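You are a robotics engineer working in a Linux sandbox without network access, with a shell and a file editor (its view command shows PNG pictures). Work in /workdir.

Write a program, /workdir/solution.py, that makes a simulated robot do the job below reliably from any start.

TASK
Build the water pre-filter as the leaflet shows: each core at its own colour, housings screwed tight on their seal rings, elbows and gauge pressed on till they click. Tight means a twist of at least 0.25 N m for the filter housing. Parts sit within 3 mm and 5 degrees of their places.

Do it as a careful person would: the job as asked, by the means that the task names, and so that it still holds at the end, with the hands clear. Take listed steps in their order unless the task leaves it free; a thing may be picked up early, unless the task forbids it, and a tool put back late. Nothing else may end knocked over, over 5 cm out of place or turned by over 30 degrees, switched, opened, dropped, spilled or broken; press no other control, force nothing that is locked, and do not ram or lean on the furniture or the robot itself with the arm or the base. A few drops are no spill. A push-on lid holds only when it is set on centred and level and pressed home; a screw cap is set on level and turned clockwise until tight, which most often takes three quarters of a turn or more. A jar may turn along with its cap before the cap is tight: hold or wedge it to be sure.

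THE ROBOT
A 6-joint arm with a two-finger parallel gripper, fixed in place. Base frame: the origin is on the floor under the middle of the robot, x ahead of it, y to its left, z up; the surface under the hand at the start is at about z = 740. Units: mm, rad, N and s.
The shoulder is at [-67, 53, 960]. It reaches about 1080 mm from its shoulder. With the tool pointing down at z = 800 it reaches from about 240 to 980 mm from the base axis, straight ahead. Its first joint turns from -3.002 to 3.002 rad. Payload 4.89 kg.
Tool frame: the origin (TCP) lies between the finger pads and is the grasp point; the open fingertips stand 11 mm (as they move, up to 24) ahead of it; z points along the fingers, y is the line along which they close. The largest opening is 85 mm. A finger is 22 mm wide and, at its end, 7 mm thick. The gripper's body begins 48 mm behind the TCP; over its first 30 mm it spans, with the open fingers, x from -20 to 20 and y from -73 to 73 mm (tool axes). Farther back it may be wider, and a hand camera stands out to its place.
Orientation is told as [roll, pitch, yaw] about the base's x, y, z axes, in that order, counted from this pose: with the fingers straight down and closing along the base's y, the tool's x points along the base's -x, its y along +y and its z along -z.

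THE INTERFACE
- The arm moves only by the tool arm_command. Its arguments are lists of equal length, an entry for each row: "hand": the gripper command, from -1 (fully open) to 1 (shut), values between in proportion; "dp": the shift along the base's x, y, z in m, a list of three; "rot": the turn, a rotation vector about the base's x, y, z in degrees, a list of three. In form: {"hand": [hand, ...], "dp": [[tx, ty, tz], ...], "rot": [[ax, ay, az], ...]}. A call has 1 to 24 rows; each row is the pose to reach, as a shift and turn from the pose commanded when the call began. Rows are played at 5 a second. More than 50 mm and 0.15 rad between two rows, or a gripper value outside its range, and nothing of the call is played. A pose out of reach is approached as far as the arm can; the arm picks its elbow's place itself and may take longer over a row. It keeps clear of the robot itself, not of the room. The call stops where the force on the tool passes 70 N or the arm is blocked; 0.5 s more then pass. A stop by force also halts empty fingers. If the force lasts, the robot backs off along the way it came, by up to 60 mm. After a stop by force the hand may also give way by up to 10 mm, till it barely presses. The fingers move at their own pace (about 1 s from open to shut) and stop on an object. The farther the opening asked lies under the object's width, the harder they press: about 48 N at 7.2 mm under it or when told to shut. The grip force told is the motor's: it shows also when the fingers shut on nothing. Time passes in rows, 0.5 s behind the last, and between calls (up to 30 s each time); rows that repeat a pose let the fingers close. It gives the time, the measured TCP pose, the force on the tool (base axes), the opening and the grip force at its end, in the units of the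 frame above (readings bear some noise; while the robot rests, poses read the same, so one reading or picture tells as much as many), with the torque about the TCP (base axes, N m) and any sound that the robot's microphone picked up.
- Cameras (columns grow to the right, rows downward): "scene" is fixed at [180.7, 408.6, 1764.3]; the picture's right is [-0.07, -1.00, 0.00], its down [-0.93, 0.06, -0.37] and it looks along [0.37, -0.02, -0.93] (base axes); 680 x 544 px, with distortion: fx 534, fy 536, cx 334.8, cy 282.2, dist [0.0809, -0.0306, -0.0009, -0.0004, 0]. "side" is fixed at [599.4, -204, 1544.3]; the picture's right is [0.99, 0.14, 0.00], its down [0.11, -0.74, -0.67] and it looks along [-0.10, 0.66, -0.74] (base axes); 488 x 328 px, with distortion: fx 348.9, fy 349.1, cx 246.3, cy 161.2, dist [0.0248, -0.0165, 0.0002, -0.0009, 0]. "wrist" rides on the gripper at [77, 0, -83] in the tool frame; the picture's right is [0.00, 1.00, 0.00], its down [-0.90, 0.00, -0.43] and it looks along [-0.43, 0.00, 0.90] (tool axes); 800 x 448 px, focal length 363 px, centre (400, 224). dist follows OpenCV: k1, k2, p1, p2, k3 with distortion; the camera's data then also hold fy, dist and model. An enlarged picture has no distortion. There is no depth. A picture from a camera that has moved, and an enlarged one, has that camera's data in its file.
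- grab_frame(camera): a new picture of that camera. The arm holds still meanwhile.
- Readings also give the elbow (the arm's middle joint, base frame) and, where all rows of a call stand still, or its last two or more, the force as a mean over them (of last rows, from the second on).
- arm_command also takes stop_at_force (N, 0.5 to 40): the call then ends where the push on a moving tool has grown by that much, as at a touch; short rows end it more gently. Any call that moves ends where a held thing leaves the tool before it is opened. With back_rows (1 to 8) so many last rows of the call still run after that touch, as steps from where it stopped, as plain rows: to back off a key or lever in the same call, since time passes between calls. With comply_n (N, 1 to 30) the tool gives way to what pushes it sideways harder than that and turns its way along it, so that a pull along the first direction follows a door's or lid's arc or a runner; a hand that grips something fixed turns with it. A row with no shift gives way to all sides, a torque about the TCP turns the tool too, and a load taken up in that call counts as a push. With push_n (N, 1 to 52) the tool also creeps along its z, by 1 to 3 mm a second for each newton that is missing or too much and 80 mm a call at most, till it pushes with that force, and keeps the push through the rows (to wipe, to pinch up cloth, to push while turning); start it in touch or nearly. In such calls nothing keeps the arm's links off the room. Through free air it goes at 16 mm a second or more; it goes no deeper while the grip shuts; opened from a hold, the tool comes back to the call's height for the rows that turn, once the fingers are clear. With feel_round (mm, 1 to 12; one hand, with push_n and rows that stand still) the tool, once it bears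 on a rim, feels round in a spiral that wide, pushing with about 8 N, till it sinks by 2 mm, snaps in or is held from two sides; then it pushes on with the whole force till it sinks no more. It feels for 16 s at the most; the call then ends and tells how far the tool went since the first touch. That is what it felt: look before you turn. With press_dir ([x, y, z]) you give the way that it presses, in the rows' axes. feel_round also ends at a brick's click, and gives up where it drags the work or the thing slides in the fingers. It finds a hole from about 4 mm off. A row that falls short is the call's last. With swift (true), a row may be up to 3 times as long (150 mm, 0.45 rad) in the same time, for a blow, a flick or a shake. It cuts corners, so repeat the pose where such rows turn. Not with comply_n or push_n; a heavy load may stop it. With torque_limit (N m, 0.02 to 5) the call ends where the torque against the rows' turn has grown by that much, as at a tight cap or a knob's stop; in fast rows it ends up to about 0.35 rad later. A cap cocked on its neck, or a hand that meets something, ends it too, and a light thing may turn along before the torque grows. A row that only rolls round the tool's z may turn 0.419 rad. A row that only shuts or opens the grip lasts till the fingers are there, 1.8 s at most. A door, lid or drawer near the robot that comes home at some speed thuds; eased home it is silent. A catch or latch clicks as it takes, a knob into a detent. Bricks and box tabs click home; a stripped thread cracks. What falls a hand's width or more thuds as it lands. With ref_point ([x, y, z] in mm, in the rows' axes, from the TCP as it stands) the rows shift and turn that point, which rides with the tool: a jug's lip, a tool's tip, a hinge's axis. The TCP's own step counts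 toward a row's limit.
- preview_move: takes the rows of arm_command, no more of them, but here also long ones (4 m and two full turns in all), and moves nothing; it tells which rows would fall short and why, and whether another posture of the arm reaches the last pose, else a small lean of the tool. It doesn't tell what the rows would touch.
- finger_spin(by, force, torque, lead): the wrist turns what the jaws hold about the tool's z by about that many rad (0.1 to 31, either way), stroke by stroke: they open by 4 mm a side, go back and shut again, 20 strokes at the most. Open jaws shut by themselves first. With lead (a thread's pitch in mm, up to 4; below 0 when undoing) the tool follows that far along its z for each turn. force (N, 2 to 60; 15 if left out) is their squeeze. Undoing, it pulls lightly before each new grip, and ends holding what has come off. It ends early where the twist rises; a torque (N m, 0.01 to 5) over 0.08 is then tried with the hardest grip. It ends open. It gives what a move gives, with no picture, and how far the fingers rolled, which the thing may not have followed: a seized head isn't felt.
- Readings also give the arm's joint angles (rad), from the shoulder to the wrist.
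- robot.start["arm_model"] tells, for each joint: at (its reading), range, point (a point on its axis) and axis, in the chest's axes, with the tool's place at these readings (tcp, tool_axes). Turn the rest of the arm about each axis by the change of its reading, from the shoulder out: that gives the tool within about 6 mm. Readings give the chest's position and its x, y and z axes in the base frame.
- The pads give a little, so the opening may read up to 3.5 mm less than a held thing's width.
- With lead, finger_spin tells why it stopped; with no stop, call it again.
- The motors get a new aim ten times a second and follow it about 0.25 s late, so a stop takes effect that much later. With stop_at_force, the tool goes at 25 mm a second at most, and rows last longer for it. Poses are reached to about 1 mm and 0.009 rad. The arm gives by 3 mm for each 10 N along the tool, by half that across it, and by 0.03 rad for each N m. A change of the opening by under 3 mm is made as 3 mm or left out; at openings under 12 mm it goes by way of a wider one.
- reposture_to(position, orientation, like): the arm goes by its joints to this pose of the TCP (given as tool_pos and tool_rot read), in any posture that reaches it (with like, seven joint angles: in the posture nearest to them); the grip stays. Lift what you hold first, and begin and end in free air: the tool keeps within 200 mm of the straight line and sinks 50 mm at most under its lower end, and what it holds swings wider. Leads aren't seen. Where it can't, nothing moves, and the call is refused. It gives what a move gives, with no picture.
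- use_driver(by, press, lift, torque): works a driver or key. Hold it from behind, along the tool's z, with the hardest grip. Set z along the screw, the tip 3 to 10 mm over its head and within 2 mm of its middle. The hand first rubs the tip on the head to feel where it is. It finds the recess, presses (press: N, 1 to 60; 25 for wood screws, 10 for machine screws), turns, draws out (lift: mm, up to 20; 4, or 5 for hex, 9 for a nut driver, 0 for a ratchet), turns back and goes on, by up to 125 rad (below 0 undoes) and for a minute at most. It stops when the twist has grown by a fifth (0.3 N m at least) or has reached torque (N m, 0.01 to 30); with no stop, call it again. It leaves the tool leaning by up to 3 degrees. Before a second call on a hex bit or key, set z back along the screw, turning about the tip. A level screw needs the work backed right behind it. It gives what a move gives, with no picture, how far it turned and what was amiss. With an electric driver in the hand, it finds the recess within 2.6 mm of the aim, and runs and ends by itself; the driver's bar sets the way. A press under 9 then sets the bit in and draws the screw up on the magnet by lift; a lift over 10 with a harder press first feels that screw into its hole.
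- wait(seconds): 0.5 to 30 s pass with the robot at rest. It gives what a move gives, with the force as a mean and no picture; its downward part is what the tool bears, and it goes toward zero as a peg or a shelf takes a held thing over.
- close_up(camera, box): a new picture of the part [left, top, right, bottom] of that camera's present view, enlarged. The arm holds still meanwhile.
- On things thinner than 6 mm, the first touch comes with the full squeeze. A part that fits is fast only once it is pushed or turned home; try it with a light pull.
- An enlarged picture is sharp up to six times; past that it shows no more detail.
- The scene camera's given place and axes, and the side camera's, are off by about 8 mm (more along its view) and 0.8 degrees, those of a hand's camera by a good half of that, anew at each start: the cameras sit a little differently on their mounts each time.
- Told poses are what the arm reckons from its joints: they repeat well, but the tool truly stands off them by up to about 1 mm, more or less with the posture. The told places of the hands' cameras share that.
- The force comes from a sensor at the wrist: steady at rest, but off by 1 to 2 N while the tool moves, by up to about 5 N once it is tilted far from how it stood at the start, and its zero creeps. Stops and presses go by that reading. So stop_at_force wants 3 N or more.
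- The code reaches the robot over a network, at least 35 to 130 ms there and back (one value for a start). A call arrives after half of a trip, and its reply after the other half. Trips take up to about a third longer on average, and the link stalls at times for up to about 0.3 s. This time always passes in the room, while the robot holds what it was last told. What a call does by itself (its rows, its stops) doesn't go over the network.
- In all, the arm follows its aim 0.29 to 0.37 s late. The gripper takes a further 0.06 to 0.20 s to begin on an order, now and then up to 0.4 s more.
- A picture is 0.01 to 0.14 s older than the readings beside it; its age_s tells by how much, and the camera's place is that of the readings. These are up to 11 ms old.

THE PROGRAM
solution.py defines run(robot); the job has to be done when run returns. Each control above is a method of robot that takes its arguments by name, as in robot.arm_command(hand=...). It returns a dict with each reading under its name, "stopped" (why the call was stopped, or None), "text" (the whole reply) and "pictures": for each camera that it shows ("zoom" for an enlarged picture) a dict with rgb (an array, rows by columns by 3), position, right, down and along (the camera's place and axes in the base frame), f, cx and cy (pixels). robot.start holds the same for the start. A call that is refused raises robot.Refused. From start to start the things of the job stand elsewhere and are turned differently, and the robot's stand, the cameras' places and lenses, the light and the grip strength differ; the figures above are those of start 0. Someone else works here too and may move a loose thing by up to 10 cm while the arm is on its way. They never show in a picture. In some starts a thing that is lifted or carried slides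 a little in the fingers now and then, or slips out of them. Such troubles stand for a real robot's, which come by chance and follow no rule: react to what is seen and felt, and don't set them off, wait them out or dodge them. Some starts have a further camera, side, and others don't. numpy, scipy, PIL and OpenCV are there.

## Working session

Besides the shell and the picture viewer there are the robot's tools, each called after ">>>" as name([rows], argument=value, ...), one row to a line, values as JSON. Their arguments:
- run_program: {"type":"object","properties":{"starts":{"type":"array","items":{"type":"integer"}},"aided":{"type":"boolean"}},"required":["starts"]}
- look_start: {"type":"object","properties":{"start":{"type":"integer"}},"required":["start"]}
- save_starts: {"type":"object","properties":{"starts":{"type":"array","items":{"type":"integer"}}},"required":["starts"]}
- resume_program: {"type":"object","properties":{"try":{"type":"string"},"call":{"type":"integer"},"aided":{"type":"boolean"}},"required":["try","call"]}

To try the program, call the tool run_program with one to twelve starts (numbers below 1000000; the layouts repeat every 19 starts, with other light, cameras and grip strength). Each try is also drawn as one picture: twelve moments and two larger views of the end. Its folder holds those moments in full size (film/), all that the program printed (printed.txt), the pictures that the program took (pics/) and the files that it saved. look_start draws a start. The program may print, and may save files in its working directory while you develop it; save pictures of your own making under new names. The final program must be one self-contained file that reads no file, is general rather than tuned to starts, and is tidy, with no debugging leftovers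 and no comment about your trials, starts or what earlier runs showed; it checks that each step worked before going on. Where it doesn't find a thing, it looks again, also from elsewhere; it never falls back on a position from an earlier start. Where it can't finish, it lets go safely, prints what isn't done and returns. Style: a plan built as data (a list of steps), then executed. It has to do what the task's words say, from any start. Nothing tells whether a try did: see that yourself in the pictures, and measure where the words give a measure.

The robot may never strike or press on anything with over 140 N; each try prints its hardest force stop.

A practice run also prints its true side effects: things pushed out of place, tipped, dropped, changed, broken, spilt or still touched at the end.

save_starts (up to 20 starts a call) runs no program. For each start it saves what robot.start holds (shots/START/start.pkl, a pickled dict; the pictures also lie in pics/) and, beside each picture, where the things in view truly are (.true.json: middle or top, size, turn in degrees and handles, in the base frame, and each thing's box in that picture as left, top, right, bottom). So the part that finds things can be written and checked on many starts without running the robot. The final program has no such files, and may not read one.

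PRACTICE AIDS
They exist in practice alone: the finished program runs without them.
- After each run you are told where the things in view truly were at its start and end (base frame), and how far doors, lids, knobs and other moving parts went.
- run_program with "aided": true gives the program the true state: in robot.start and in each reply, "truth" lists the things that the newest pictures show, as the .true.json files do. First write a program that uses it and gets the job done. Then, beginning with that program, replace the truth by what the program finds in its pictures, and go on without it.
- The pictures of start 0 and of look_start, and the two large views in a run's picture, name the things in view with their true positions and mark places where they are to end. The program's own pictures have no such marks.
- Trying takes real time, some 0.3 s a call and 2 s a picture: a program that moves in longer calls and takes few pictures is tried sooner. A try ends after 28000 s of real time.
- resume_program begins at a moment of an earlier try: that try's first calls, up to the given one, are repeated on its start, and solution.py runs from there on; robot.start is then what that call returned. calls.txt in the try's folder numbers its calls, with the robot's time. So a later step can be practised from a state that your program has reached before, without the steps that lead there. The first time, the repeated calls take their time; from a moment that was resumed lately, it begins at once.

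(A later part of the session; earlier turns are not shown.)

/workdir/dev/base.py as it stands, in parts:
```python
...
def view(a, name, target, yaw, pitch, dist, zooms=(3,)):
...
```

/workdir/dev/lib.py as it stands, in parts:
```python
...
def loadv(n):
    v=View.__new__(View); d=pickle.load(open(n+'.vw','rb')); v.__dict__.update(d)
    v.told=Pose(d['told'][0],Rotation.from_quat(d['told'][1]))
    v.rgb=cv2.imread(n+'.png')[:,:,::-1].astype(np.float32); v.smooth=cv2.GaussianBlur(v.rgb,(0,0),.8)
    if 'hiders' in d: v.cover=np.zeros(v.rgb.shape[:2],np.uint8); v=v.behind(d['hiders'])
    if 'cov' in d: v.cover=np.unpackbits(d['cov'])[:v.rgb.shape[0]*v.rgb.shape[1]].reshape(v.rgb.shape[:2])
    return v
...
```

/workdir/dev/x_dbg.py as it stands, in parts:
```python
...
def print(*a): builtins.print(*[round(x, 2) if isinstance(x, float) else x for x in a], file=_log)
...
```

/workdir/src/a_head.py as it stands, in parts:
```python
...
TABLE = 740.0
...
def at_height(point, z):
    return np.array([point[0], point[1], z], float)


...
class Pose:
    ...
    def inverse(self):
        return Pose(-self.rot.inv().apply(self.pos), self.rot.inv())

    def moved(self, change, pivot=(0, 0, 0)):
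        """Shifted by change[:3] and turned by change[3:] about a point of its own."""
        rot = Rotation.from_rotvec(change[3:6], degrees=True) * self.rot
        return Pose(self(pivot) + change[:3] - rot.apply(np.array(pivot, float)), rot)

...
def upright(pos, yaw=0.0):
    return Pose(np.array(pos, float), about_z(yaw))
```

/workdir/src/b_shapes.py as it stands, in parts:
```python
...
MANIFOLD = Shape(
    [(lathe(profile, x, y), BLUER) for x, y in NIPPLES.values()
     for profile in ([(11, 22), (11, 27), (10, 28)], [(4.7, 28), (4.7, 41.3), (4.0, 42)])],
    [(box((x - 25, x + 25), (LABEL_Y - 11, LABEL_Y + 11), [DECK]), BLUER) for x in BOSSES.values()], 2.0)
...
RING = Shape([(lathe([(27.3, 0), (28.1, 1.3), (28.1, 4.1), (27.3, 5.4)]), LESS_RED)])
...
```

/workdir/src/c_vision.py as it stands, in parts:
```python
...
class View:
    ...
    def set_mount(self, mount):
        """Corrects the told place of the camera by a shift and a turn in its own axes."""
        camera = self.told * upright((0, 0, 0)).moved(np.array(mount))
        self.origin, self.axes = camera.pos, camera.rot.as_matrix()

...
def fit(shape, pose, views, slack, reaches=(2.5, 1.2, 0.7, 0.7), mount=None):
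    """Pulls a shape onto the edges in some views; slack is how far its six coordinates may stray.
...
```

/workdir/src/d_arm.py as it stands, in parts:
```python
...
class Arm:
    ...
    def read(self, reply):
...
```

```bash
cd /workdir; sed -n 1,110p runs/045_start11/log.txt; ls runs/045_start11 | head -30; cat dev/lib.py dev/ov.py
```

```text
   f001_MANIFOLD calibrate sup 0.92 [500.25 543.51 738.73] d [-2.07  1.79  4.73] yaw 20.8 tilt 1.7
   f002_MANIFOLD calibrate sup 0.95 [502.25 537.47 739.97] d [-0.3   1.9   5.97] yaw 20.6 tilt 1.4
   f003_MANIFOLD calibrate sup 0.93 [507.   537.94 739.25] d [-0.92  0.77 -0.75] yaw 20.8 tilt 0.9
   f004_MANIFOLD calibrate sup 0.92 [505.69 543.4  739.91] d [-1.29  1.34 -0.09] yaw 20.8 tilt 0.9
   f005_MANIFOLD calibrate sup 0.85 [504.12 540.32 740.  ] d [ 0.25 -0.29 -0.  ] yaw 20.6 tilt 0.0
== seal ring at the white label t 27.7 call 9
   f006_RING locate sup 1.00 [283.66 719.96 751.69] d [-0.09  0.09 -0.31] yaw 0.6 tilt 1.7
   f007_RING locate sup 1.00 [284.34 718.4  751.88] d [-0.32  0.43  0.19] yaw 0.7 tilt 0.4
   f008_RING locate sup 0.98 [286.07 717.97 751.2 ] d [-0.42  0.42 -0.69] yaw 0.0 tilt 0.8
  weight 0.43
   f009_RING fit_twins sup 0.87 [ -0.33  26.2  -19.55] d [ 0.1   1.6  -0.45] yaw -126.3 tilt 0.7
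   f010_RING fit_twins sup 0.88 [ -0.24  26.25 -19.71] d [-1.52 -0.91  2.39] yaw -126.0 tilt 0.9
   f011_RING fit_twins sup 0.88 [ -0.17  26.26 -19.72] d [-2.4  -0.91  2.26] yaw -126.2 tilt 1.0
   f012_RING fit_twins sup 0.88 [ -0.28  26.27 -19.75] d [ 0.23 -0.04  2.1 ] yaw -126.8 tilt 1.0
   f013_RING fit_twins sup 0.78 [  0.95  26.68 -19.69] d [-1.34 -0.49  1.79] yaw -125.7 tilt 7.9
   f014_RING fit_twins sup 0.50 [ -1.19  26.02 -23.65] d [ 1.91  0.57 -2.41] yaw -125.2 tilt 9.7
  held [ -0.33  26.2  -19.55] [  -0.01    0.67 -126.26] op 5.9 44.5
   f015_RING fit_twins sup 0.92 [ -0.27  26.24 -19.57] d [ 0.06  0.04 -0.02] yaw -125.0 tilt 0.5
  held [ -0.27  26.24 -19.57] [  -0.06    0.54 -125.01] op 5.9 45.1
   f016_MANIFOLD match_manifold sup 0.85 [503.99 540.49 739.27] d [-0.13  0.17 -0.73] yaw 20.6 tilt 0.1
   f017_RING fit_twins sup 0.94 [ -0.52  26.18 -19.43] d [-0.26 -0.05  0.13] yaw -124.6 tilt 0.7
  held [ -0.52  26.18 -19.43] [  -0.18    0.71 -124.62] op 5.9 44.2
   f018_MANIFOLD match_manifold sup 0.89 [505.1  539.83 738.85] d [-0.23  0.68 -1.15] yaw 20.6 tilt 0.2
  release foot 54.18 F [-0.6 -0.4 -0.1]
   f019_MANIFOLD match_manifold sup 0.86 [504.76 539.85 738.72] d [-0.34  0.5  -1.28] yaw 20.6 tilt 0.2
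   f020_RING seen_on sup 0.49 [429.38 513.15 774.21] d [1.37 2.17 0.21] yaw 21.2 tilt 5.6
   f021_RING seen_on sup 0.42 [430.66 512.57 782.91] d [2.65 1.6  2.91] yaw 20.1 tilt 5.5
   f022_RING seen_on sup 0.39 [430.97 512.56 784.1 ] d [ 2.96  1.58 -1.9 ] yaw 20.4 tilt 5.7
  on None click False
!! TROUBLE ('the part does not sit home',) call 42
   f023_MANIFOLD match_manifold sup 0.86 [503.94 540.48 739.04] d [-0.12 -0.07 -0.96] yaw 20.6 tilt 0.1
   f024_MANIFOLD match_manifold sup 0.86 [503.91 540.45 739.08] d [-0.03 -0.03 -0.92] yaw 20.6 tilt 0.1
   f025_RING seen_on sup 0.36 [428.4  512.66 777.99] d [1.24 1.09 3.99] yaw 21.0 tilt 5.5
   f026_RING seen_on sup 0.43 [428.53 512.42 779.56] d [ 1.37  0.85 -0.44] yaw 19.4 tilt 8.2
   f027_RING seen_on sup 1.00 [429.04 512.7  782.15] d [ 1.88  1.14 -3.85] yaw 22.7 tilt 17.0
  on (array([2.16, 0.4 , 8.15]), 17.0, 2.1) click False
   f028_MANIFOLD match_manifold sup 0.87 [503.91 540.48 739.03] d [ 0.    0.03 -0.97] yaw 20.6 tilt 0.1
   f029_RING seen_on sup 0.38 [428.46 512.67 778.11] d [1.29 1.07 4.11] yaw 20.1 tilt 6.0
   f030_RING seen_on sup 0.44 [428.54 512.46 779.64] d [ 1.38  0.85 -0.36] yaw 20.5 tilt 8.5
   f031_RING seen_on sup 1.00 [429.04 512.73 782.09] d [ 1.88  1.13 -3.91] yaw 22.7 tilt 17.1
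  on (array([2.15, 0.4 , 8.09]), 17.1, 2.0) click False
  # 62 stopped in row 17: the force on the tool changed by as much as was ask heard None [426.9, 511.4, 801.1] F [-0.1, -0.1, 0.9] op 50.1
   f032_MANIFOLD match_manifold sup 0.52 [503.81 540.34 739.68] d [ 0.42 -0.66 -0.32] yaw 20.6 tilt 0.0
   f033_RING seen_on sup 1.00 [427.07 510.89 773.13] d [-0.09 -0.71 -0.87] yaw 21.3 tilt 1.3
  on (array([-0.34, -0.64, -0.87]), 1.3, 0.7) click False
Done: seal ring at the white label
== seal ring at the orange label t 156.9 call 73
   f034_RING locate sup 1.00 [190.21 833.74 756.22] d [ 2.13 -4.48  4.22] yaw -1.2 tilt 0.3
   f035_RING locate sup 1.00 [189.19 834.04 752.23] d [-1.01  0.3  -3.98] yaw -0.1 tilt 0.6
   f036_RING locate sup 0.99 [190.73 833.69 751.39] d [-0.61  0.51 -0.84] yaw -1.1 tilt 0.7
  weight 0.14
   f037_RING fit_twins sup 0.92 [ -0.22  26.24 -19.4 ] d [-0.32  0.95 -0.69] yaw -127.4 tilt 0.6
  held [ -0.22  26.24 -19.4 ] [   0.14    0.54 -127.43] op 5.9 44.8
   f038_RING fit_twins sup 0.92 [ -0.26  26.22 -19.43] d [-0.03 -0.01 -0.03] yaw -126.6 tilt 0.6
  held [ -0.26  26.22 -19.43] [   0.03    0.57 -126.6 ] op 5.9 45.2
   f039_MANIFOLD match_manifold sup 0.81 [503.98 540.18 739.86] d [ 0.07  0.4  -0.14] yaw 20.7 tilt 0.1
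   f040_RING fit_twins sup 0.94 [ -0.41  26.26 -19.59] d [-0.15  0.04 -0.16] yaw -125.6 tilt 1.0
  held [ -0.41  26.26 -19.59] [  -0.45    0.89 -125.62] op 5.9 44.7
   f041_MANIFOLD match_manifold sup 0.85 [505.   539.51 739.46] d [-0.33  0.22 -0.54] yaw 20.7 tilt 0.3
  release foot 53.4 F [-0.2 -0.2  0.2]
   f042_MANIFOLD match_manifold sup 0.83 [504.83 539.8  739.31] d [-0.17  0.29 -0.69] yaw 20.7 tilt 0.3
   f043_RING seen_on sup 0.51 [506.5  542.09 773.36] d [ 1.68  2.29 -0.64] yaw 20.7 tilt 5.1
   f044_RING seen_on sup 0.42 [507.87 541.21 782.61] d [3.05 1.41 2.61] yaw 21.8 tilt 6.8
   f045_RING seen_on sup 0.33 [506.31 539.09 783.94] d [ 1.49 -0.71 -2.06] yaw 21.5 tilt 3.3
  on None click False
!! TROUBLE ('the part does not sit home',) call 108
   f046_MANIFOLD match_manifold sup 0.83 [503.96 540.44 739.81] d [-0.16 -0.06 -0.19] yaw 20.7 tilt 0.1
   f047_MANIFOLD match_manifold sup 0.83 [504.01 540.44 739.83] d [ 0.05 -0.   -0.17] yaw 20.7 tilt 0.1
   f048_RING seen_on sup 0.33 [505.43 541.49 777.87] d [1.42 1.05 3.87] yaw 21.3 tilt 3.6
   f049_RING seen_on sup 0.37 [505.16 539.96 782.33] d [ 1.15 -0.48  2.33] yaw 20.6 tilt 4.5
   f050_RING seen_on sup 0.42 [505.03 538.81 785.1 ] d [ 1.02 -1.63 -0.9 ] yaw 20.2 tilt 3.7
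  on None click False
   f051_RING locate sup 1.00 [504.96 542.24 784.61] d [-9.6  -8.07 32.61] yaw 0.3 tilt 18.5
   f052_RING locate sup 1.00 [506.17 541.03 783.23] d [ 0.21  0.79 -1.38] yaw 1.0 tilt 18.5
   f053_RING locate sup 1.00 [506.6  540.04 782.52] d [-0.01  0.3  -0.71] yaw 3.5 tilt 19.0
  # 128 stopped in row 6: the force on the tool changed by as much as was aske heard None [529.6, 529.1, 812.7] F [0.3, -0.4, 0.5] op 15.1
!! TROUBLE ('the hand met something on its way down',) call 128
   f054_RING locate sup 1.00 [505.03 542.36 784.56] d [-9.67 -7.52 32.56] yaw 0.5 tilt 18.5
   f055_RING locate sup 1.00 [505.58 541.62 783.02] d [ 0.55 -0.74 -1.55] yaw 0.6 tilt 18.4
   f056_RING locate sup 0.99 [505.06 541.57 782.32] d [ 0.33 -0.05 -0.7 ] yaw 1.1 tilt 18.6
  # 142 stopped in row 4: the force on the tool changed by as much as was aske heard None [490.2, 521.3, 826.3] F [0.4, -0.7, 0.9] op 14.3
!! TROUBLE ('the hand met something on its way down',) call 142
   f057_RING locate sup 1.00 [505.06 542.56 784.48] d [-9.45 -7.56 32.48] yaw 0.6 tilt 18.5
   f058_RING locate sup 1.00 [506.02 541.24 783.  ] d [-0.04  0.68 -1.48] yaw 1.0 tilt 18.6
   f059_RING locate sup 1.00 [507.18 540.2  782.51] d [-0.13  0.25 -0.48] yaw 1.6 tilt 18.9
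  # 156 stopped in row 6: the force on the tool changed by as much as was aske heard None [532.0, 540.9, 812.6] F [-0.3, -0.4, 0.5] op 14.3
!! TROUBLE ('the hand met something on its way down',) call 156
FAILED seal ring at the orange label the hand met something on its way down
== seal ring at the black label t 303.6 call 159
   f060_RING locate sup 1.00 [505.2  542.54 784.89] d [-9.83 -7.82 32.89] yaw 0.6 tilt 18.5
   f061_RING locate sup 1.00 [506.11 540.98 783.15] d [-0.09  0.43 -1.74] yaw 0.7 tilt 18.5
   f062_RING locate sup 0.99 [506.37 540.16 782.58] d [ 0.26  0.47 -0.57] yaw 3.4 tilt 19.0
  # 170 stopped in row 6: the force on the tool changed by as much as was aske heard None [529.4, 528.9, 812.6] F [0.1, -0.1, 0.8] op 15.1
!! TROUBLE ('the hand met something on its way down',) call 170
   f063_RING locate sup 1.00 [505.17 542.24 784.51] d [-11.35  -9.1   32.51] yaw 0.6 tilt 18.5
   f064_RING locate sup 1.00 [505.36 541.68 783.07] d [ 0.19 -0.56 -1.44] yaw -0.1 tilt 18.5
   f065_RING locate sup 1.00 [505.12 541.77 782.32] d [ 0.19  0.09 -0.75] yaw 1.1 tilt 18.6
  # 184 stopped in row 5: the force on the tool changed by as much as was aske heard None [489.9, 521.6, 826.8] F [-0.6, -0.5, 0.9] op 15.1
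!! TROUBLE ('the hand met something on its way down',) call 184
   f066_RING locate sup 1.00 [505.1  542.46 784.52] d [ -9.07 -11.53  32.52] yaw 0.7 tilt 18.4
   f067_RING locate sup 1.00 [506.35 541.08 783.17] d [ 0.25  0.62 -1.34] yaw 1.4 tilt 18.6
   f068_RING locate sup 1.00 [507.07 540.42 782.44] d [-0.13  0.63 -0.73] yaw 1.1 tilt 18.8
  # 198 stopped in row 6: the force on the tool changed by as much as was aske heard None [532.0, 540.3, 812.6] F [-0.2, -0.3, 0.4] op 15.1
!! TROUBLE ('the hand met something on its way down',) call 198
   f069_RING locate sup 1.00 [505.01 542.38 784.47] d [-9.67 -7.95 32.47] yaw 0.8 tilt 18.5
   f070_RING locate sup 1.00 [506.58 541.39 782.78] d [-0.43  0.01 -1.69] yaw 0.9 tilt 18.8
   f071_RING locate sup 0.99 [507.34 541.   782.45] d [-0.09  0.47 -0.32] yaw 0.6 tilt 19.1
  # 212 stopped in row 6: the force on the tool changed by as much as was aske heard None [529.3, 553.7, 812.6] F [-0.5, -0.1, 1.1] op 15.1
!! TROUBLE ('the hand met something on its way down',) call 212
FAILED seal ring at the black label the hand met something on its way down
b088.png
b088.vw
b100.png
b100.vw
b157.png
b157.vw
b167.png
b167.vw
b317.png
b317.vw
b362.png
b362.vw
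b404.png
b404.vw
b466.png
b466.vw
c086_a.png
c086_a.vw
c086_b.png
c086_b.vw
c096_a.png
c096_a.vw
c096_b.png
c096_b.vw
c097_a.png
c097_a.vw
c097_b.png
c097_b.vw
c098_a.png
c098_a.vw
import glob,pickle,json,sys,time
for _f in sorted(glob.glob('/workdir/src/[a-y]_*.py')):
    exec(compile(open(_f).read(),_f,'exec'))
np.set_printoptions(precision=2, suppress=True, linewidth=170)
def load(n):
    d = pickle.load(open(n + '.pkl', 'rb')); d['rgb'] = cv2.imread(n + '.png')[:, :, ::-1].copy(); return d
def draw(view, items, k=1):
    im=cv2.resize(view.rgb[:,:,::-1].astype(np.uint8),None,fx=k,fy=k,interpolation=cv2.INTER_CUBIC)
    for shape,pose,col in items:
        P,N,C=contour(shape,pose,view)
        if len(P):
          for u in view.project(pose(P)): cv2.circle(im,tuple(np.round(((u+.5)*k-.5)*16).astype(int)),12,col,-1,cv2.LINE_AA,4)
    return im
def tile(ims,cols,out,sc=1):
    h=max(i.shape[0] for i in ims); w=max(i.shape[1] for i in ims); L=[]
    for i in ims:
        c=np.zeros((h,w,3),np.uint8); c[:i.shape[0],:i.shape[1]]=i; L.append(cv2.resize(c,None,fx=sc,fy=sc,interpolation=cv2.INTER_AREA) if sc!=1 else c)
    while len(L)%cols: L.append(np.zeros_like(L[0]))
    cv2.imwrite(out,np.vstack([np.hstack(L[i:i+cols]) for i in range(0,len(L),cols)]))
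def label(im,t):
    cv2.putText(im,t,(4,16),0,.55,(0,0,0),3); cv2.putText(im,t,(4,16),0,.55,(0,255,255),1); return im
def truth(s):
    T={}
    for k in (s%19,s%19+19):
      for c in ('scene','side','wrist'):
        for t in json.load(open(f'/workdir/shots/{k}/pics/000_{c}.true.json'))['things']: T[(t['name'],tuple(t['centre']))]=t
    return list(T.values())
def loadj(n):
    d = json.load(open(n + '.json')); d['rgb'] = cv2.imread(n + '.png')[:, :, ::-1].copy(); return d
def loadv(n):
    v=View.__new__(View); d=pickle.load(open(n+'.vw','rb')); v.__dict__.update(d)
    v.told=Pose(d['told'][0],Rotation.from_quat(d['told'][1]))
    v.rgb=cv2.imread(n+'.png')[:,:,::-1].astype(np.float32); v.smooth=cv2.GaussianBlur(v.rgb,(0,0),.8)
    if 'hiders' in d: v.cover=np.zeros(v.rgb.shape[:2],np.uint8); v=v.behind(d['hiders'])
    if 'cov' in d: v.cover=np.unpackbits(d['cov'])[:v.rgb.shape[0]*v.rgb.shape[1]].reshape(v.rgb.shape[:2])
    return v
def outline(im,view,solids,col=(0,255,0)):
    for P in solids: cv2.polylines(im,[cv2.convexHull(np.clip(view.project(P),-5000,5000).round().astype(np.int32))],True,col,1)
    return im
# ov.py run n n n ... : overlays of logged fits
exec(open('/workdir/dev/lib.py').read())
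r=sorted(glob.glob(f'/workdir/runs/{sys.argv[1]}*'))[-1]; ims=[]
for n in sys.argv[2:]:
    f=glob.glob(f'{r}/f{int(n):03d}_*.vw')[0]; v=loadv(f[:-3]); e=v.extra; nm=f.split('/')[-1][5:-3]
    im=draw(v,[(globals()[nm],Pose(e[2],Rotation.from_quat(e[3])),(0,255,255))]) if nm!='X' else draw(v,[])
    ims.append(label(im,f'{n} {nm} {e[4]:.2f}'))
tile(ims,min(3,len(ims)),'/workdir/v/a.png',.66 if len(ims)>2 else 1)
```

```bash
cd /workdir; python dev/ov.py 045_start11 8 17 18 20 27 33 40 41 51
```

```text
(no output)
```

View /workdir/v/a.png

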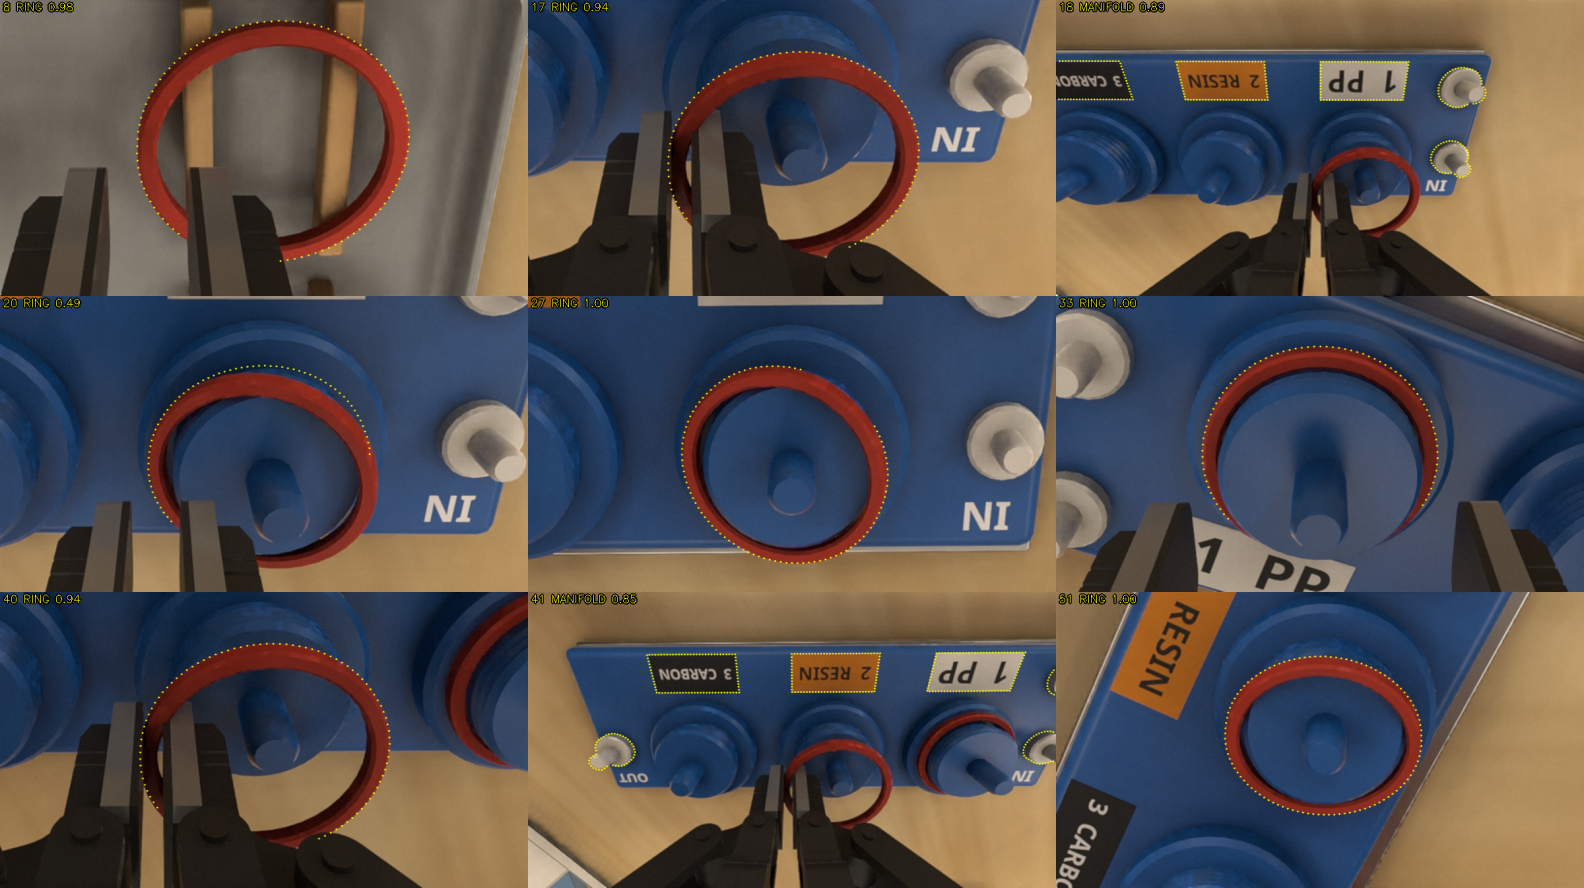

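```bash
cd /workdir; grep -H "f005_MANIFOLD calibrate" runs/04[2-5]*/log.txt | cut -c1-140; for f in runs/04[2-5]*/log.txt; do echo -n "$f "; grep -m3 "  held" $f | tail -1; done
```

```text
runs/042_start1001/log.txt:   f005_MANIFOLD calibrate sup 0.91 [512.63 652.5  740.  ] d [-0.39 -0.17 -0.  ] yaw -34.2 tilt 0.0
runs/042_start10010/log.txt:   f005_MANIFOLD calibrate sup 0.89 [504.3 513.5 740. ] d [ 0.22 -0.11  0.  ] yaw 106.3 tilt 0.0
runs/042_start11011/log.txt:   f005_MANIFOLD calibrate sup 0.93 [468.99 485.72 740.  ] d [ 0.5  -0.01 -0.  ] yaw 34.0 tilt 0.0
runs/042_start12012/log.txt:   f005_MANIFOLD calibrate sup 0.87 [430.14 596.81 740.  ] d [-0.08 -0.49  0.  ] yaw 25.2 tilt 0.0
runs/042_start2002/log.txt:   f005_MANIFOLD calibrate sup 0.90 [424.66 492.34 740.  ] d [-0.32 -0.09 -0.  ] yaw -116.0 tilt 0.0
runs/042_start3003/log.txt:   f005_MANIFOLD calibrate sup 0.91 [538.38 546.46 740.  ] d [ 0.1  -0.21 -0.  ] yaw 14.6 tilt 0.0
runs/042_start4004/log.txt:   f005_MANIFOLD calibrate sup 0.91 [521.42 463.08 740.  ] d [-0.4   0.16 -0.  ] yaw -170.3 tilt 0.0
runs/042_start5005/log.txt:   f005_MANIFOLD calibrate sup 0.91 [533.49 431.25 740.  ] d [-0.26  0.07 -0.  ] yaw -117.2 tilt 0.0
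runs/042_start6006/log.txt:   f005_MANIFOLD calibrate sup 0.90 [516.36 542.94 740.  ] d [-0.28  0.14  0.  ] yaw -167.2 tilt 0.0
runs/042_start7007/log.txt:   f005_MANIFOLD calibrate sup 0.91 [423.61 563.01 740.  ] d [ 0.33 -0.14 -0.  ] yaw 98.3 tilt 0.0
runs/042_start8008/log.txt:   f005_MANIFOLD calibrate sup 0.90 [431.96 414.06 740.  ] d [-0.26  0.2  -0.  ] yaw -170.0 tilt 0.0
runs/042_start9009/log.txt:   f005_MANIFOLD calibrate sup 0.91 [406.91 445.54 740.  ] d [-0.22 -0.07  0.  ] yaw -113.2 tilt 0.0
runs/043_start0/log.txt:   f005_MANIFOLD calibrate sup 0.88 [546.79 406.61 740.  ] d [ 0.22  0.09 -0.  ] yaw 65.0 tilt 0.0
runs/043_start1/log.txt:   f005_MANIFOLD calibrate sup 0.90 [538.37 548.81 740.  ] d [ 0.35 -0.17 -0.  ] yaw 14.7 tilt 0.0
runs/043_start2/log.txt:   f005_MANIFOLD calibrate sup 0.86 [514.64 540.46 740.  ] d [ 0.09  0.28 -0.  ] yaw -167.0 tilt 0.0
runs/043_start4/log.txt:   f005_MANIFOLD calibrate sup 0.93 [429.68 595.57 740.  ] d [ 0.26 -0.14  0.  ] yaw 24.9 tilt 0.0
runs/044_start1/log.txt:   f005_MANIFOLD calibrate sup 0.91 [538.4  548.82 740.  ] d [ 0.39 -0.17 -0.  ] yaw 14.6 tilt 0.0
runs/044_start13/log.txt:   f005_MANIFOLD calibrate sup 0.89 [509.13 652.35 740.  ] d [-0.1  -0.38  0.  ] yaw -34.3 tilt 0.0
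runs/044_start14/log.txt:   f005_MANIFOLD calibrate sup 0.92 [521.89 463.27 740.  ] d [ 0.04  0.26 -0.  ] yaw -170.5 tilt 0.0
runs/044_start2/log.txt:   f005_MANIFOLD calibrate sup 0.87 [514.54 540.45 740.  ] d [ 0.02  0.29 -0.  ] yaw -167.1 tilt 0.0
runs/044_start5/log.txt:   f005_MANIFOLD calibrate sup 0.94 [495.98 617.79 740.  ] d [ 0.25 -0.09  0.  ] yaw 50.2 tilt 0.0
runs/044_start9/log.txt:   f005_MANIFOLD calibrate sup 0.89 [431.99 414.71 740.  ] d [ 0.13  0.25 -0.  ] yaw -169.9 tilt 0.0
runs/045_start10/log.txt:   f005_MANIFOLD calibrate sup 0.95 [468.45 488.5  740.  ] d [ 0.35 -0.11 -0.  ] yaw 34.4 tilt 0.0
runs/045_start11/log.txt:   f005_MANIFOLD calibrate sup 0.85 [504.12 540.32 740.  ] d [ 0.25 -0.29 -0.  ] yaw 20.6 tilt 0.0
runs/045_start14/log.txt:   f005_MANIFOLD calibrate sup 0.92 [521.91 463.25 740.  ] d [0.05 0.25 0.  ] yaw -170.5 tilt 0.0
runs/045_start3/log.txt:   f005_MANIFOLD calibrate sup 0.90 [405.85 445.5  740.  ] d [-0.24 -0.06  0.  ] yaw -113.5 tilt 0.0
runs/045_start5/log.txt:   f005_MANIFOLD calibrate sup 0.94 [495.95 617.82 740.  ] d [ 0.21 -0.09 -0.  ] yaw 50.2 tilt 0.0
runs/045_start6/log.txt:   f005_MANIFOLD calibrate sup 0.93 [523.51 495.19 740.  ] d [ 0.02 -0.25 -0.  ] yaw 21.8 tilt 0.0
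runs/042_start1001/log.txt   held [  0.73  25.4  -19.09] [  -0.15    0.31 -124.7 ] op 5.9 57.7
runs/042_start10010/log.txt   held [  1.13  24.57 -19.77] [  -0.53    0.06 -130.66] op 5.9 59.4
runs/042_start11011/log.txt   held [ -0.41  22.96 -18.71] [  -0.65   -0.13 -133.56] op 5.9 49.0
runs/042_start12012/log.txt   held [  0.    25.65 -19.95] [   0.04    0.52 -129.68] op 5.9 52.4
runs/042_start2002/log.txt   held [ -0.54  23.33 -19.57] [  -0.42    0.13 -132.66] op 6.0 54.8
runs/042_start3003/log.txt   held [ -1.47  24.23 -19.89] [  -0.16   -0.09 -128.44] op 6.1 44.2
runs/042_start4004/log.txt   held [  0.11  23.78 -19.02] [   0.13   -0.03 -146.98] op 5.9 52.6
runs/042_start5005/log.txt   held [ -1.79  26.03 -19.85] [  -0.56    0.66 -126.22] op 6.0 54.8
runs/042_start6006/log.txt   held [  0.91  25.67 -19.33] [  -0.32    0.1  -123.9 ] op 6.1 46.2
runs/042_start7007/log.txt   held [ -1.64  25.25 -19.79] [  -0.24    0.08 -154.15] op 5.9 59.0
runs/042_start8008/log.txt   held [  0.34  24.72 -15.47] [  -1.58    1.   -138.97] op 5.5 43.8
runs/042_start9009/log.txt   held [  1.36  25.12 -18.92] [   0.06   -0.15 -127.8 ] op 6.0 49.9
runs/043_start0/log.txt   held [  0.35  -0.51 -78.  ] [  0.16   0.35 -11.17] op 34.4 45.9
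runs/043_start1/log.txt   held [  2.96  -0.84 -78.76] [ 0.49 -1.51 -7.29] op 34.6 59.9
runs/043_start2/log.txt   held [  0.69  -1.4  -77.5 ] [ -0.14   0.1  -41.71] op 34.4 50.6
runs/043_start4/log.txt   held [  0.28  -0.96 -77.29] [  0.02  -0.27 -12.61] op 34.4 56.8
runs/044_start1/log.txt   held [ -0.72  23.68 -19.37] [  -0.32    0.09 -123.92] op 6.1 57.7
runs/044_start13/log.txt   held [ -0.87  25.82 -20.45] [  -1.11    1.   -128.04] op 6.0 44.3
runs/044_start14/log.txt   held [  0.68  24.68 -18.29] [   0.3     0.26 -150.62] op 6.0 49.7
runs/044_start2/log.txt   held [ -0.52  23.7  -18.73] [  -0.62   -0.07 -129.07] op 6.1 48.5
runs/044_start5/log.txt   held [ -0.66  23.38 -19.5 ] [  -0.4    -0.42 -144.32] op 5.9 56.5
runs/044_start9/log.txt   held [  0.85  24.24 -19.41] [   0.09   -0.21 -142.78] op 5.9 61.6
runs/045_start10/log.txt   held [ -0.33  26.17 -20.04] [  -0.63    0.54 -134.28] op 5.9 62.8
runs/045_start11/log.txt   held [ -0.52  26.18 -19.43] [  -0.18    0.71 -124.62] op 5.9 44.2
runs/045_start14/log.txt   held [  0.5  -25.32 -18.81] [-0.62  0.16 28.64] op 6.0 50.1
runs/045_start3/log.txt   held [ -1.65  25.39 -20.02] [  -0.49    0.62 -129.32] op 6.0 51.2
runs/045_start5/log.txt   held [ -1.05  23.47 -19.05] [  -0.58   -0.53 -145.54] op 5.9 57.0
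runs/045_start6/log.txt   held [ -1.83  25.84 -19.88] [  -1.11    1.03 -131.98] op 6.1 50.4
```

```bash
cd /workdir; cat > dev/t30.py <<'EOF'
exec(open('/workdir/dev/lib.py').read())
for r in sys.argv[1:]:
    views=[loadv(glob.glob(f'/workdir/runs/{r}/f{n:03d}_*.vw')[0][:-3]) for n in (1,2,3,4)]
    places=[v.extra[2] for v in views]
    last=Pose(views[-1].extra[2],Rotation.from_quat(views[-1].extra[3]))
    origin=at_height(last.pos,TABLE)
    turns = np.vstack([np.hstack([np.eye(3)[:, :2], -view.axes]) for view in views])
    guess = np.linalg.lstsq(turns, (np.array(places) - origin).ravel(), rcond=None)[0]
    mount = np.append(guess[2:], np.zeros(3))
    for v in views: v.set_mount(mount)
    place = upright(origin + at_height(guess, 0), last.yaw)
    print(r,'guess',mount)
    for k in range(4):
        place, support = fit(MANIFOLD, place, views, (12, 12, 0.01, 0.01, 0.01, 5), (4, 2, 1, 1), mount)
        print('  ',place.pos,round(place.yaw,2),round(support,3),mount)
EOF
python dev/t30.py 045_start11 045_start3 045_start5; grep -A30 -i "truly\|true" runs/045_start11/printed.txt | head; ls runs/045_start11 | grep -v "^[bcf][0-9]"
```

```text
045_start11 guess [3.45 1.84 0.28 0.   0.   0.  ]
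   [504.12 540.32 740.  ] 20.61 0.85 [ 0.36 -2.08 -0.76 -0.92  0.6   0.35]
   [504.09 540.32 740.  ] 20.66 0.846 [ 0.28 -2.39 -0.8  -0.99  0.63  0.32]
   [504.09 540.32 740.  ] 20.66 0.847 [ 0.25 -2.41 -0.8  -1.    0.64  0.32]
   [504.09 540.32 740.  ] 20.66 0.846 [ 0.27 -2.41 -0.8  -1.    0.64  0.32]
045_start3 guess [ 3.97 -1.82 -4.29  0.    0.    0.  ]
   [405.85 445.5  740.  ] -113.45 0.905 [ 4.33 -2.98 -4.5  -0.24 -0.07  0.03]
   [405.85 445.51 740.  ] -113.45 0.905 [ 4.32 -2.98 -4.51 -0.24 -0.07  0.03]
   [405.85 445.5  740.  ] -113.46 0.906 [ 4.31 -3.   -4.51 -0.24 -0.07  0.03]
   [405.85 445.51 740.  ] -113.46 0.907 [ 4.31 -3.   -4.51 -0.24 -0.07  0.03]
045_start5 guess [-2.31 -5.74  8.76  0.    0.    0.  ]
   [495.95 617.82 740.  ] 50.23 0.941 [-3.89 -4.18  8.74  0.34  0.29  0.28]
   [495.95 617.82 740.  ] 50.22 0.944 [-3.9  -4.12  8.76  0.35  0.29  0.29]
   [495.95 617.82 740.  ] 50.22 0.945 [-3.9  -4.14  8.76  0.35  0.29  0.29]
   [495.95 617.82 740.  ] 50.22 0.944 [-3.9  -4.13  8.76  0.35  0.29  0.29]
calls.txt
film
film.png
l087_CORE.png
l087_CORE.vw
l099_CORE.png
l099_CORE.vw
l101_CORE.png
l101_CORE.vw
l156_CORE.png
l156_CORE.vw
l158_CORE.png
l158_CORE.vw
l166_CORE.png
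l166_CORE.vw
l168_CORE.png
l168_CORE.vw
l312_ELBOW.png
l312_ELBOW.vw
l313_ELBOW.png
l313_ELBOW.vw
l314_ELBOW.png
l314_ELBOW.vw
l316_ELBOW.png
l316_ELBOW.vw
l354_ELBOW.png
l354_ELBOW.vw
l355_ELBOW.png
l355_ELBOW.vw
l356_ELBOW.png
l356_ELBOW.vw
l357_ELBOW.png
l357_ELBOW.vw
l358_ELBOW.png
l358_ELBOW.vw
l359_ELBOW.png
l359_ELBOW.vw
l360_ELBOW.png
l360_ELBOW.vw
l361_ELBOW.png
l361_ELBOW.vw
l397_ELBOW.png
l397_ELBOW.vw
l398_ELBOW.png
l398_ELBOW.vw
l399_ELBOW.png
l399_ELBOW.vw
l400_ELBOW.png
l400_ELBOW.vw
l401_ELBOW.png
l401_ELBOW.vw
l403_ELBOW.png
l403_ELBOW.vw
l441_ELBOW.png
l441_ELBOW.vw
l442_ELBOW.png
l442_ELBOW.vw
l443_ELBOW.png
l443_ELBOW.vw
l444_ELBOW.png
l444_ELBOW.vw
l445_ELBOW.png
l445_ELBOW.vw
l446_ELBOW.png
l446_ELBOW.vw
l447_ELBOW.png
l447_ELBOW.vw
l448_ELBOW.png
l448_ELBOW.vw
l450_ELBOW.png
l450_ELBOW.vw
l451_ELBOW.png
l451_ELBOW.vw
l452_ELBOW.png
l452_ELBOW.vw
l453_ELBOW.png
l453_ELBOW.vw
l456_ELBOW.png
l456_ELBOW.vw
l458_ELBOW.png
l458_ELBOW.vw
l460_ELBOW.png
l460_ELBOW.vw
l462_ELBOW.png
l462_ELBOW.vw
l463_ELBOW.png
l463_ELBOW.vw
l465_ELBOW.png
l465_ELBOW.vw
l558_GAUGE.png
l558_GAUGE.vw
l559_GAUGE.png
l559_GAUGE.vw
l560_GAUGE.png
l560_GAUGE.vw
l561_GAUGE.png
l561_GAUGE.vw
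l643_GAUGE.png
l643_GAUGE.vw
l644_GAUGE.png
l644_GAUGE.vw
l645_GAUGE.png
l645_GAUGE.vw
l646_GAUGE.png
l646_GAUGE.vw
l647_GAUGE.png
l647_GAUGE.vw
l724_GAUGE.png
l724_GAUGE.vw
l725_GAUGE.png
l725_GAUGE.vw
l726_GAUGE.png
l726_GAUGE.vw
l727_GAUGE.png
l727_GAUGE.vw
log.txt
m087_CORE.png
m087_CORE.vw
m099_CORE.png
m099_CORE.vw
m101_CORE.png
m101_CORE.vw
m156_CORE.png
m156_CORE.vw
m158_CORE.png
m158_CORE.vw
m166_CORE.png
m166_CORE.vw
m168_CORE.png
m168_CORE.vw
m312_ELBOW.png
m312_ELBOW.vw
m313_ELBOW.png
m313_ELBOW.vw
m314_ELBOW.png
m314_ELBOW.vw
m316_ELBOW.png
m316_ELBOW.vw
m354_ELBOW.png
m354_ELBOW.vw
m355_ELBOW.png
m355_ELBOW.vw
m356_ELBOW.png
m356_ELBOW.vw
m357_ELBOW.png
m357_ELBOW.vw
m358_ELBOW.png
m358_ELBOW.vw
m359_ELBOW.png
m359_ELBOW.vw
m360_ELBOW.png
m360_ELBOW.vw
m361_ELBOW.png
m361_ELBOW.vw
m397_ELBOW.png
m397_ELBOW.vw
m398_ELBOW.png
m398_ELBOW.vw
m399_ELBOW.png
m399_ELBOW.vw
m400_ELBOW.png
m400_ELBOW.vw
m401_ELBOW.png
m401_ELBOW.vw
m403_ELBOW.png
m403_ELBOW.vw
m441_ELBOW.png
m441_ELBOW.vw
m442_ELBOW.png
m442_ELBOW.vw
m443_ELBOW.png
m443_ELBOW.vw
m444_ELBOW.png
m444_ELBOW.vw
m445_ELBOW.png
m445_ELBOW.vw
m446_ELBOW.png
m446_ELBOW.vw
m447_ELBOW.png
m447_ELBOW.vw
m448_ELBOW.png
m448_ELBOW.vw
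m450_ELBOW.png
m450_ELBOW.vw
m451_ELBOW.png
m451_ELBOW.vw
m452_ELBOW.png
m452_ELBOW.vw
m453_ELBOW.png
m453_ELBOW.vw
m456_ELBOW.png
m456_ELBOW.vw
m458_ELBOW.png
m458_ELBOW.vw
m460_ELBOW.png
m460_ELBOW.vw
m462_ELBOW.png
m462_ELBOW.vw
m463_ELBOW.png
m463_ELBOW.vw
m465_ELBOW.png
m465_ELBOW.vw
m558_GAUGE.png
m558_GAUGE.vw
m559_GAUGE.png
m559_GAUGE.vw
m560_GAUGE.png
m560_GAUGE.vw
m561_GAUGE.png
m561_GAUGE.vw
m643_GAUGE.png
m643_GAUGE.vw
m644_GAUGE.png
m644_GAUGE.vw
m645_GAUGE.png
m645_GAUGE.vw
m646_GAUGE.png
m646_GAUGE.vw
m647_GAUGE.png
m647_GAUGE.vw
m724_GAUGE.png
m724_GAUGE.vw
m725_GAUGE.png
m725_GAUGE.vw
m726_GAUGE.png
m726_GAUGE.vw
m727_GAUGE.png
m727_GAUGE.vw
pics
printed.txt
solution.py
```

```bash
cd /workdir; cat > dev/t31.py <<'EOF'
exec(open('/workdir/dev/lib.py').read())
import re
def P(e,i): return Pose(e[i],Rotation.from_quat(e[i+1]))
res={}
for r in sorted(glob.glob('/workdir/runs/04[245]_start*')):
    L=open(r+'/log.txt').read().split('== seal ring at the orange')[0].splitlines()
    V=lambda name: loadv(f'{r}/{name}')
    cal=[V(l.split()[0]) for l in L if ' calibrate ' in l][:4]
    mm=[l.split()[0] for l in L if ' match_manifold ' in l]
    rg=[l.split()[0] for l in L if ' fit_twins ' in l]
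    if len(mm)<3 or any('TROUBLE' in l for l in L[:20]): continue
    low=[V(n) for n in mm[-3:] ] if 'start11' not in r or '042' in r else [V(n) for n in mm[:3]]
    ring=V(rg[0])
    places=[v.extra[2] for v in cal]; last=P(cal[-1].extra,2); origin=at_height(last.pos,TABLE)
    turns = np.vstack([np.hstack([np.eye(3)[:, :2], -view.axes]) for view in cal])
    guess = np.linalg.lstsq(turns, (np.array(places) - origin).ravel(), rcond=None)[0]
    def calib(views,slack):
        mount = np.append(guess[2:], np.zeros(3))
        for v in views: v.set_mount(mount)
        place = upright(origin + at_height(guess, 0), last.yaw)
        place, support = fit(MANIFOLD, place, views, slack, (4, 2, 1, 1), mount)
        return place,support,mount
    _,_,m0=calib(cal,(12,12,.01,.01,.01,5))
    cam=Pose(ring.origin.copy(),Rotation.from_matrix(ring.axes))*upright((0,0,0)).moved(m0).inverse()
    def ringy(m):
        c=cam*upright((0,0,0)).moved(m); ring.origin,ring.axes=c.pos,c.rot.as_matrix()
        p,s=fit(RING,P(ring.extra,2),[ring],(2,2,2,2,2,6)); return abs(p.pos[1])*1.0, np.sign(p.pos[1])
    out=[]
    for name,views,slack in [('base',cal,(12,12,.01,.01,.01,5)),('tilt',cal,(12,12,.01,.3,.3,5)),('low',cal+low,(12,12,.01,.01,.01,5)),('lowtilt',cal+low,(12,12,.01,.3,.3,5))]:
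        place,s,m=calib(views,slack); y,sg=ringy(m); res.setdefault(name,[]).append(sg*(y-24.8))
        out.append(f'{name} y {y:.2f} s {s:.2f} t {place.tilt:.2f}')
    print(r[14:],' | '.join(out),m0,flush=True)
for k,v in res.items(): print(k,np.mean(v).round(2),np.std(v).round(2))
EOF
python dev/t31.py
```

```text
042_start1001 base y 25.67 s 0.91 t 0.00 | tilt y 25.77 s 0.91 t 0.37 | low y 24.84 s 0.91 t 0.00 | lowtilt y 24.83 s 0.91 t 0.48 [ 4.36  0.06  2.59 -0.21 -0.2  -0.53]
042_start10010 base y 24.77 s 0.89 t 0.00 | tilt y 24.74 s 0.90 t 0.43 | low y 24.52 s 0.92 t 0.00 | lowtilt y 24.49 s 0.92 t 0.44 [ 3.56  0.71 -2.38  0.21 -0.07 -0.39]
042_start11011 base y 22.96 s 0.93 t 0.00 | tilt y 23.22 s 0.93 t 0.53 | low y 23.81 s 0.92 t 0.00 | lowtilt y 23.79 s 0.93 t 0.51 [-1.37 -0.09 15.01  0.09 -0.27  0.55]
042_start12012 base y 25.86 s 0.87 t 0.00 | tilt y 25.63 s 0.91 t 0.66 | low y 25.37 s 0.90 t 0.01 | lowtilt y 25.31 s 0.93 t 0.62 [ 0.32 -4.23 -2.76 -0.32 -0.47 -0.79]
042_start2002 base y 23.40 s 0.90 t 0.00 | tilt y 23.50 s 0.91 t 0.48 | low y 23.02 s 0.92 t 0.00 | lowtilt y 23.05 s 0.92 t 0.48 [ 1.15  3.85 -1.88  0.41 -0.05  0.3 ]
042_start3003 base y 24.22 s 0.91 t 0.00 | tilt y 24.01 s 0.93 t 0.53 | low y 24.39 s 0.92 t 0.01 | lowtilt y 24.33 s 0.93 t 0.47 [-4.07 -1.14  1.71  0.47  0.15  0.16]
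042_start4004 base y 23.96 s 0.91 t 0.00 | tilt y 23.93 s 0.91 t 0.39 | low y 24.05 s 0.92 t 0.00 | lowtilt y 24.04 s 0.92 t 0.44 [-0.78  0.79 -3.86 -0.31 -0.42  0.42]
042_start5005 base y 26.00 s 0.91 t 0.00 | tilt y 25.84 s 0.91 t 0.55 | low y 25.97 s 0.92 t 0.00 | lowtilt y 25.90 s 0.92 t 0.56 [ 1.02 -3.88  4.27 -0.17 -0.05 -0.05]
042_start6006 base y 25.53 s 0.90 t 0.00 | tilt y 25.53 s 0.91 t 0.29 | low y 25.29 s 0.91 t 0.00 | lowtilt y 25.26 s 0.92 t 0.43 [ 3.26 -0.45  7.68  0.2  -0.1   0.29]
042_start7007 base y 25.18 s 0.91 t 0.00 | tilt y 25.32 s 0.92 t 0.56 | low y 25.26 s 0.92 t 0.00 | lowtilt y 25.28 s 0.92 t 0.54 [ 1.57 -3.1   9.54  0.12  0.46 -0.19]
042_start8008 base y 24.02 s 0.90 t 0.00 | tilt y 24.00 s 0.92 t 0.36 | low y 24.30 s 0.91 t 0.00 | lowtilt y 24.26 s 0.92 t 0.39 [-4.72 -4.13 -4.59  0.14  0.    0.24]
042_start9009 base y 25.52 s 0.91 t 0.00 | tilt y 25.41 s 0.91 t 0.38 | low y 25.37 s 0.92 t 0.00 | lowtilt y 25.25 s 0.92 t 0.48 [-2.05  1.55  1.28 -0.15 -0.7  -0.16]
044_start1 base y 23.72 s 0.91 t 0.00 | tilt y 23.65 s 0.91 t 0.60 | low y 23.89 s 0.92 t 0.00 | lowtilt y 23.84 s 0.92 t 0.52 [-0.4  -3.19 -2.81 -0.1  -0.24  0.47]
044_start13 base y 25.63 s 0.89 t 0.00 | tilt y 25.49 s 0.89 t 0.32 | low y 25.58 s 0.91 t 0.00 | lowtilt y 25.49 s 0.92 t 0.30 [ 0.61 -0.99 -0.5  -0.32 -0.04  0.1 ]
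044_start14 base y 24.83 s 0.92 t 0.00 | tilt y 24.74 s 0.92 t 0.49 | low y 24.86 s 0.93 t 0.00 | lowtilt y 24.79 s 0.93 t 0.50 [-4.28  0.23 -7.63 -0.26  0.54  0.02]
044_start2 base y 23.75 s 0.87 t 0.00 | tilt y 23.74 s 0.87 t 0.32 | low y 23.81 s 0.89 t 0.00 | lowtilt y 23.76 s 0.90 t 0.44 [-5.82 -3.21 -4.75  0.16  0.28 -0.18]
044_start5 base y 23.34 s 0.94 t 0.00 | tilt y 23.50 s 0.94 t 0.35 | low y 23.53 s 0.93 t 0.00 | lowtilt y 23.52 s 0.93 t 0.41 [-4.   -4.2   8.77  0.34  0.31  0.31]
044_start9 base y 24.41 s 0.89 t 0.00 | tilt y 24.38 s 0.89 t 0.21 | low y 24.46 s 0.92 t 0.00 | lowtilt y 24.44 s 0.92 t 0.27 [-5.48  1.98 -2.29  0.04  0.22 -0.31]
045_start10 base y 26.20 s 0.95 t 0.00 | tilt y 26.31 s 0.95 t 0.53 | low y 26.60 s 0.94 t 0.00 | lowtilt y 26.54 s 0.95 t 0.60 [ 1.99  0.12 -4.32  0.3  -0.06  0.26]
045_start11 base y 26.25 s 0.85 t 0.00 | tilt y 26.16 s 0.90 t 0.80 | low y 27.27 s 0.90 t 0.00 | lowtilt y 27.18 s 0.91 t 0.64 [ 0.36 -2.08 -0.76 -0.92  0.6   0.35]
045_start14 base y 25.55 s 0.92 t 0.00 | tilt y 25.51 s 0.92 t 0.48 | low y 25.60 s 0.92 t 0.00 | lowtilt y 25.50 s 0.92 t 0.59 [-4.31  0.23 -7.71 -0.26  0.56  0.02]
045_start3 base y 25.49 s 0.90 t 0.00 | tilt y 25.22 s 0.91 t 0.45 | low y 25.29 s 0.92 t 0.01 | lowtilt y 25.19 s 0.92 t 0.48 [ 4.33 -2.98 -4.5  -0.24 -0.07  0.03]
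045_start5 base y 23.47 s 0.94 t 0.00 | tilt y 23.63 s 0.95 t 0.33 | low y 23.44 s 0.93 t 0.00 | lowtilt y 23.44 s 0.93 t 0.37 [-3.89 -4.18  8.74  0.34  0.29  0.28]
045_start6 base y 25.52 s 0.93 t 0.00 | tilt y 25.45 s 0.94 t 0.63 | low y 25.82 s 0.94 t 0.00 | lowtilt y 25.77 s 0.94 t 0.56 [ 1.7  -1.43 -4.09 -0.19  0.13 -0.11]
base -0.06 1.0
tilt -0.08 0.94
low -0.02 1.02
lowtilt -0.06 0.99
```

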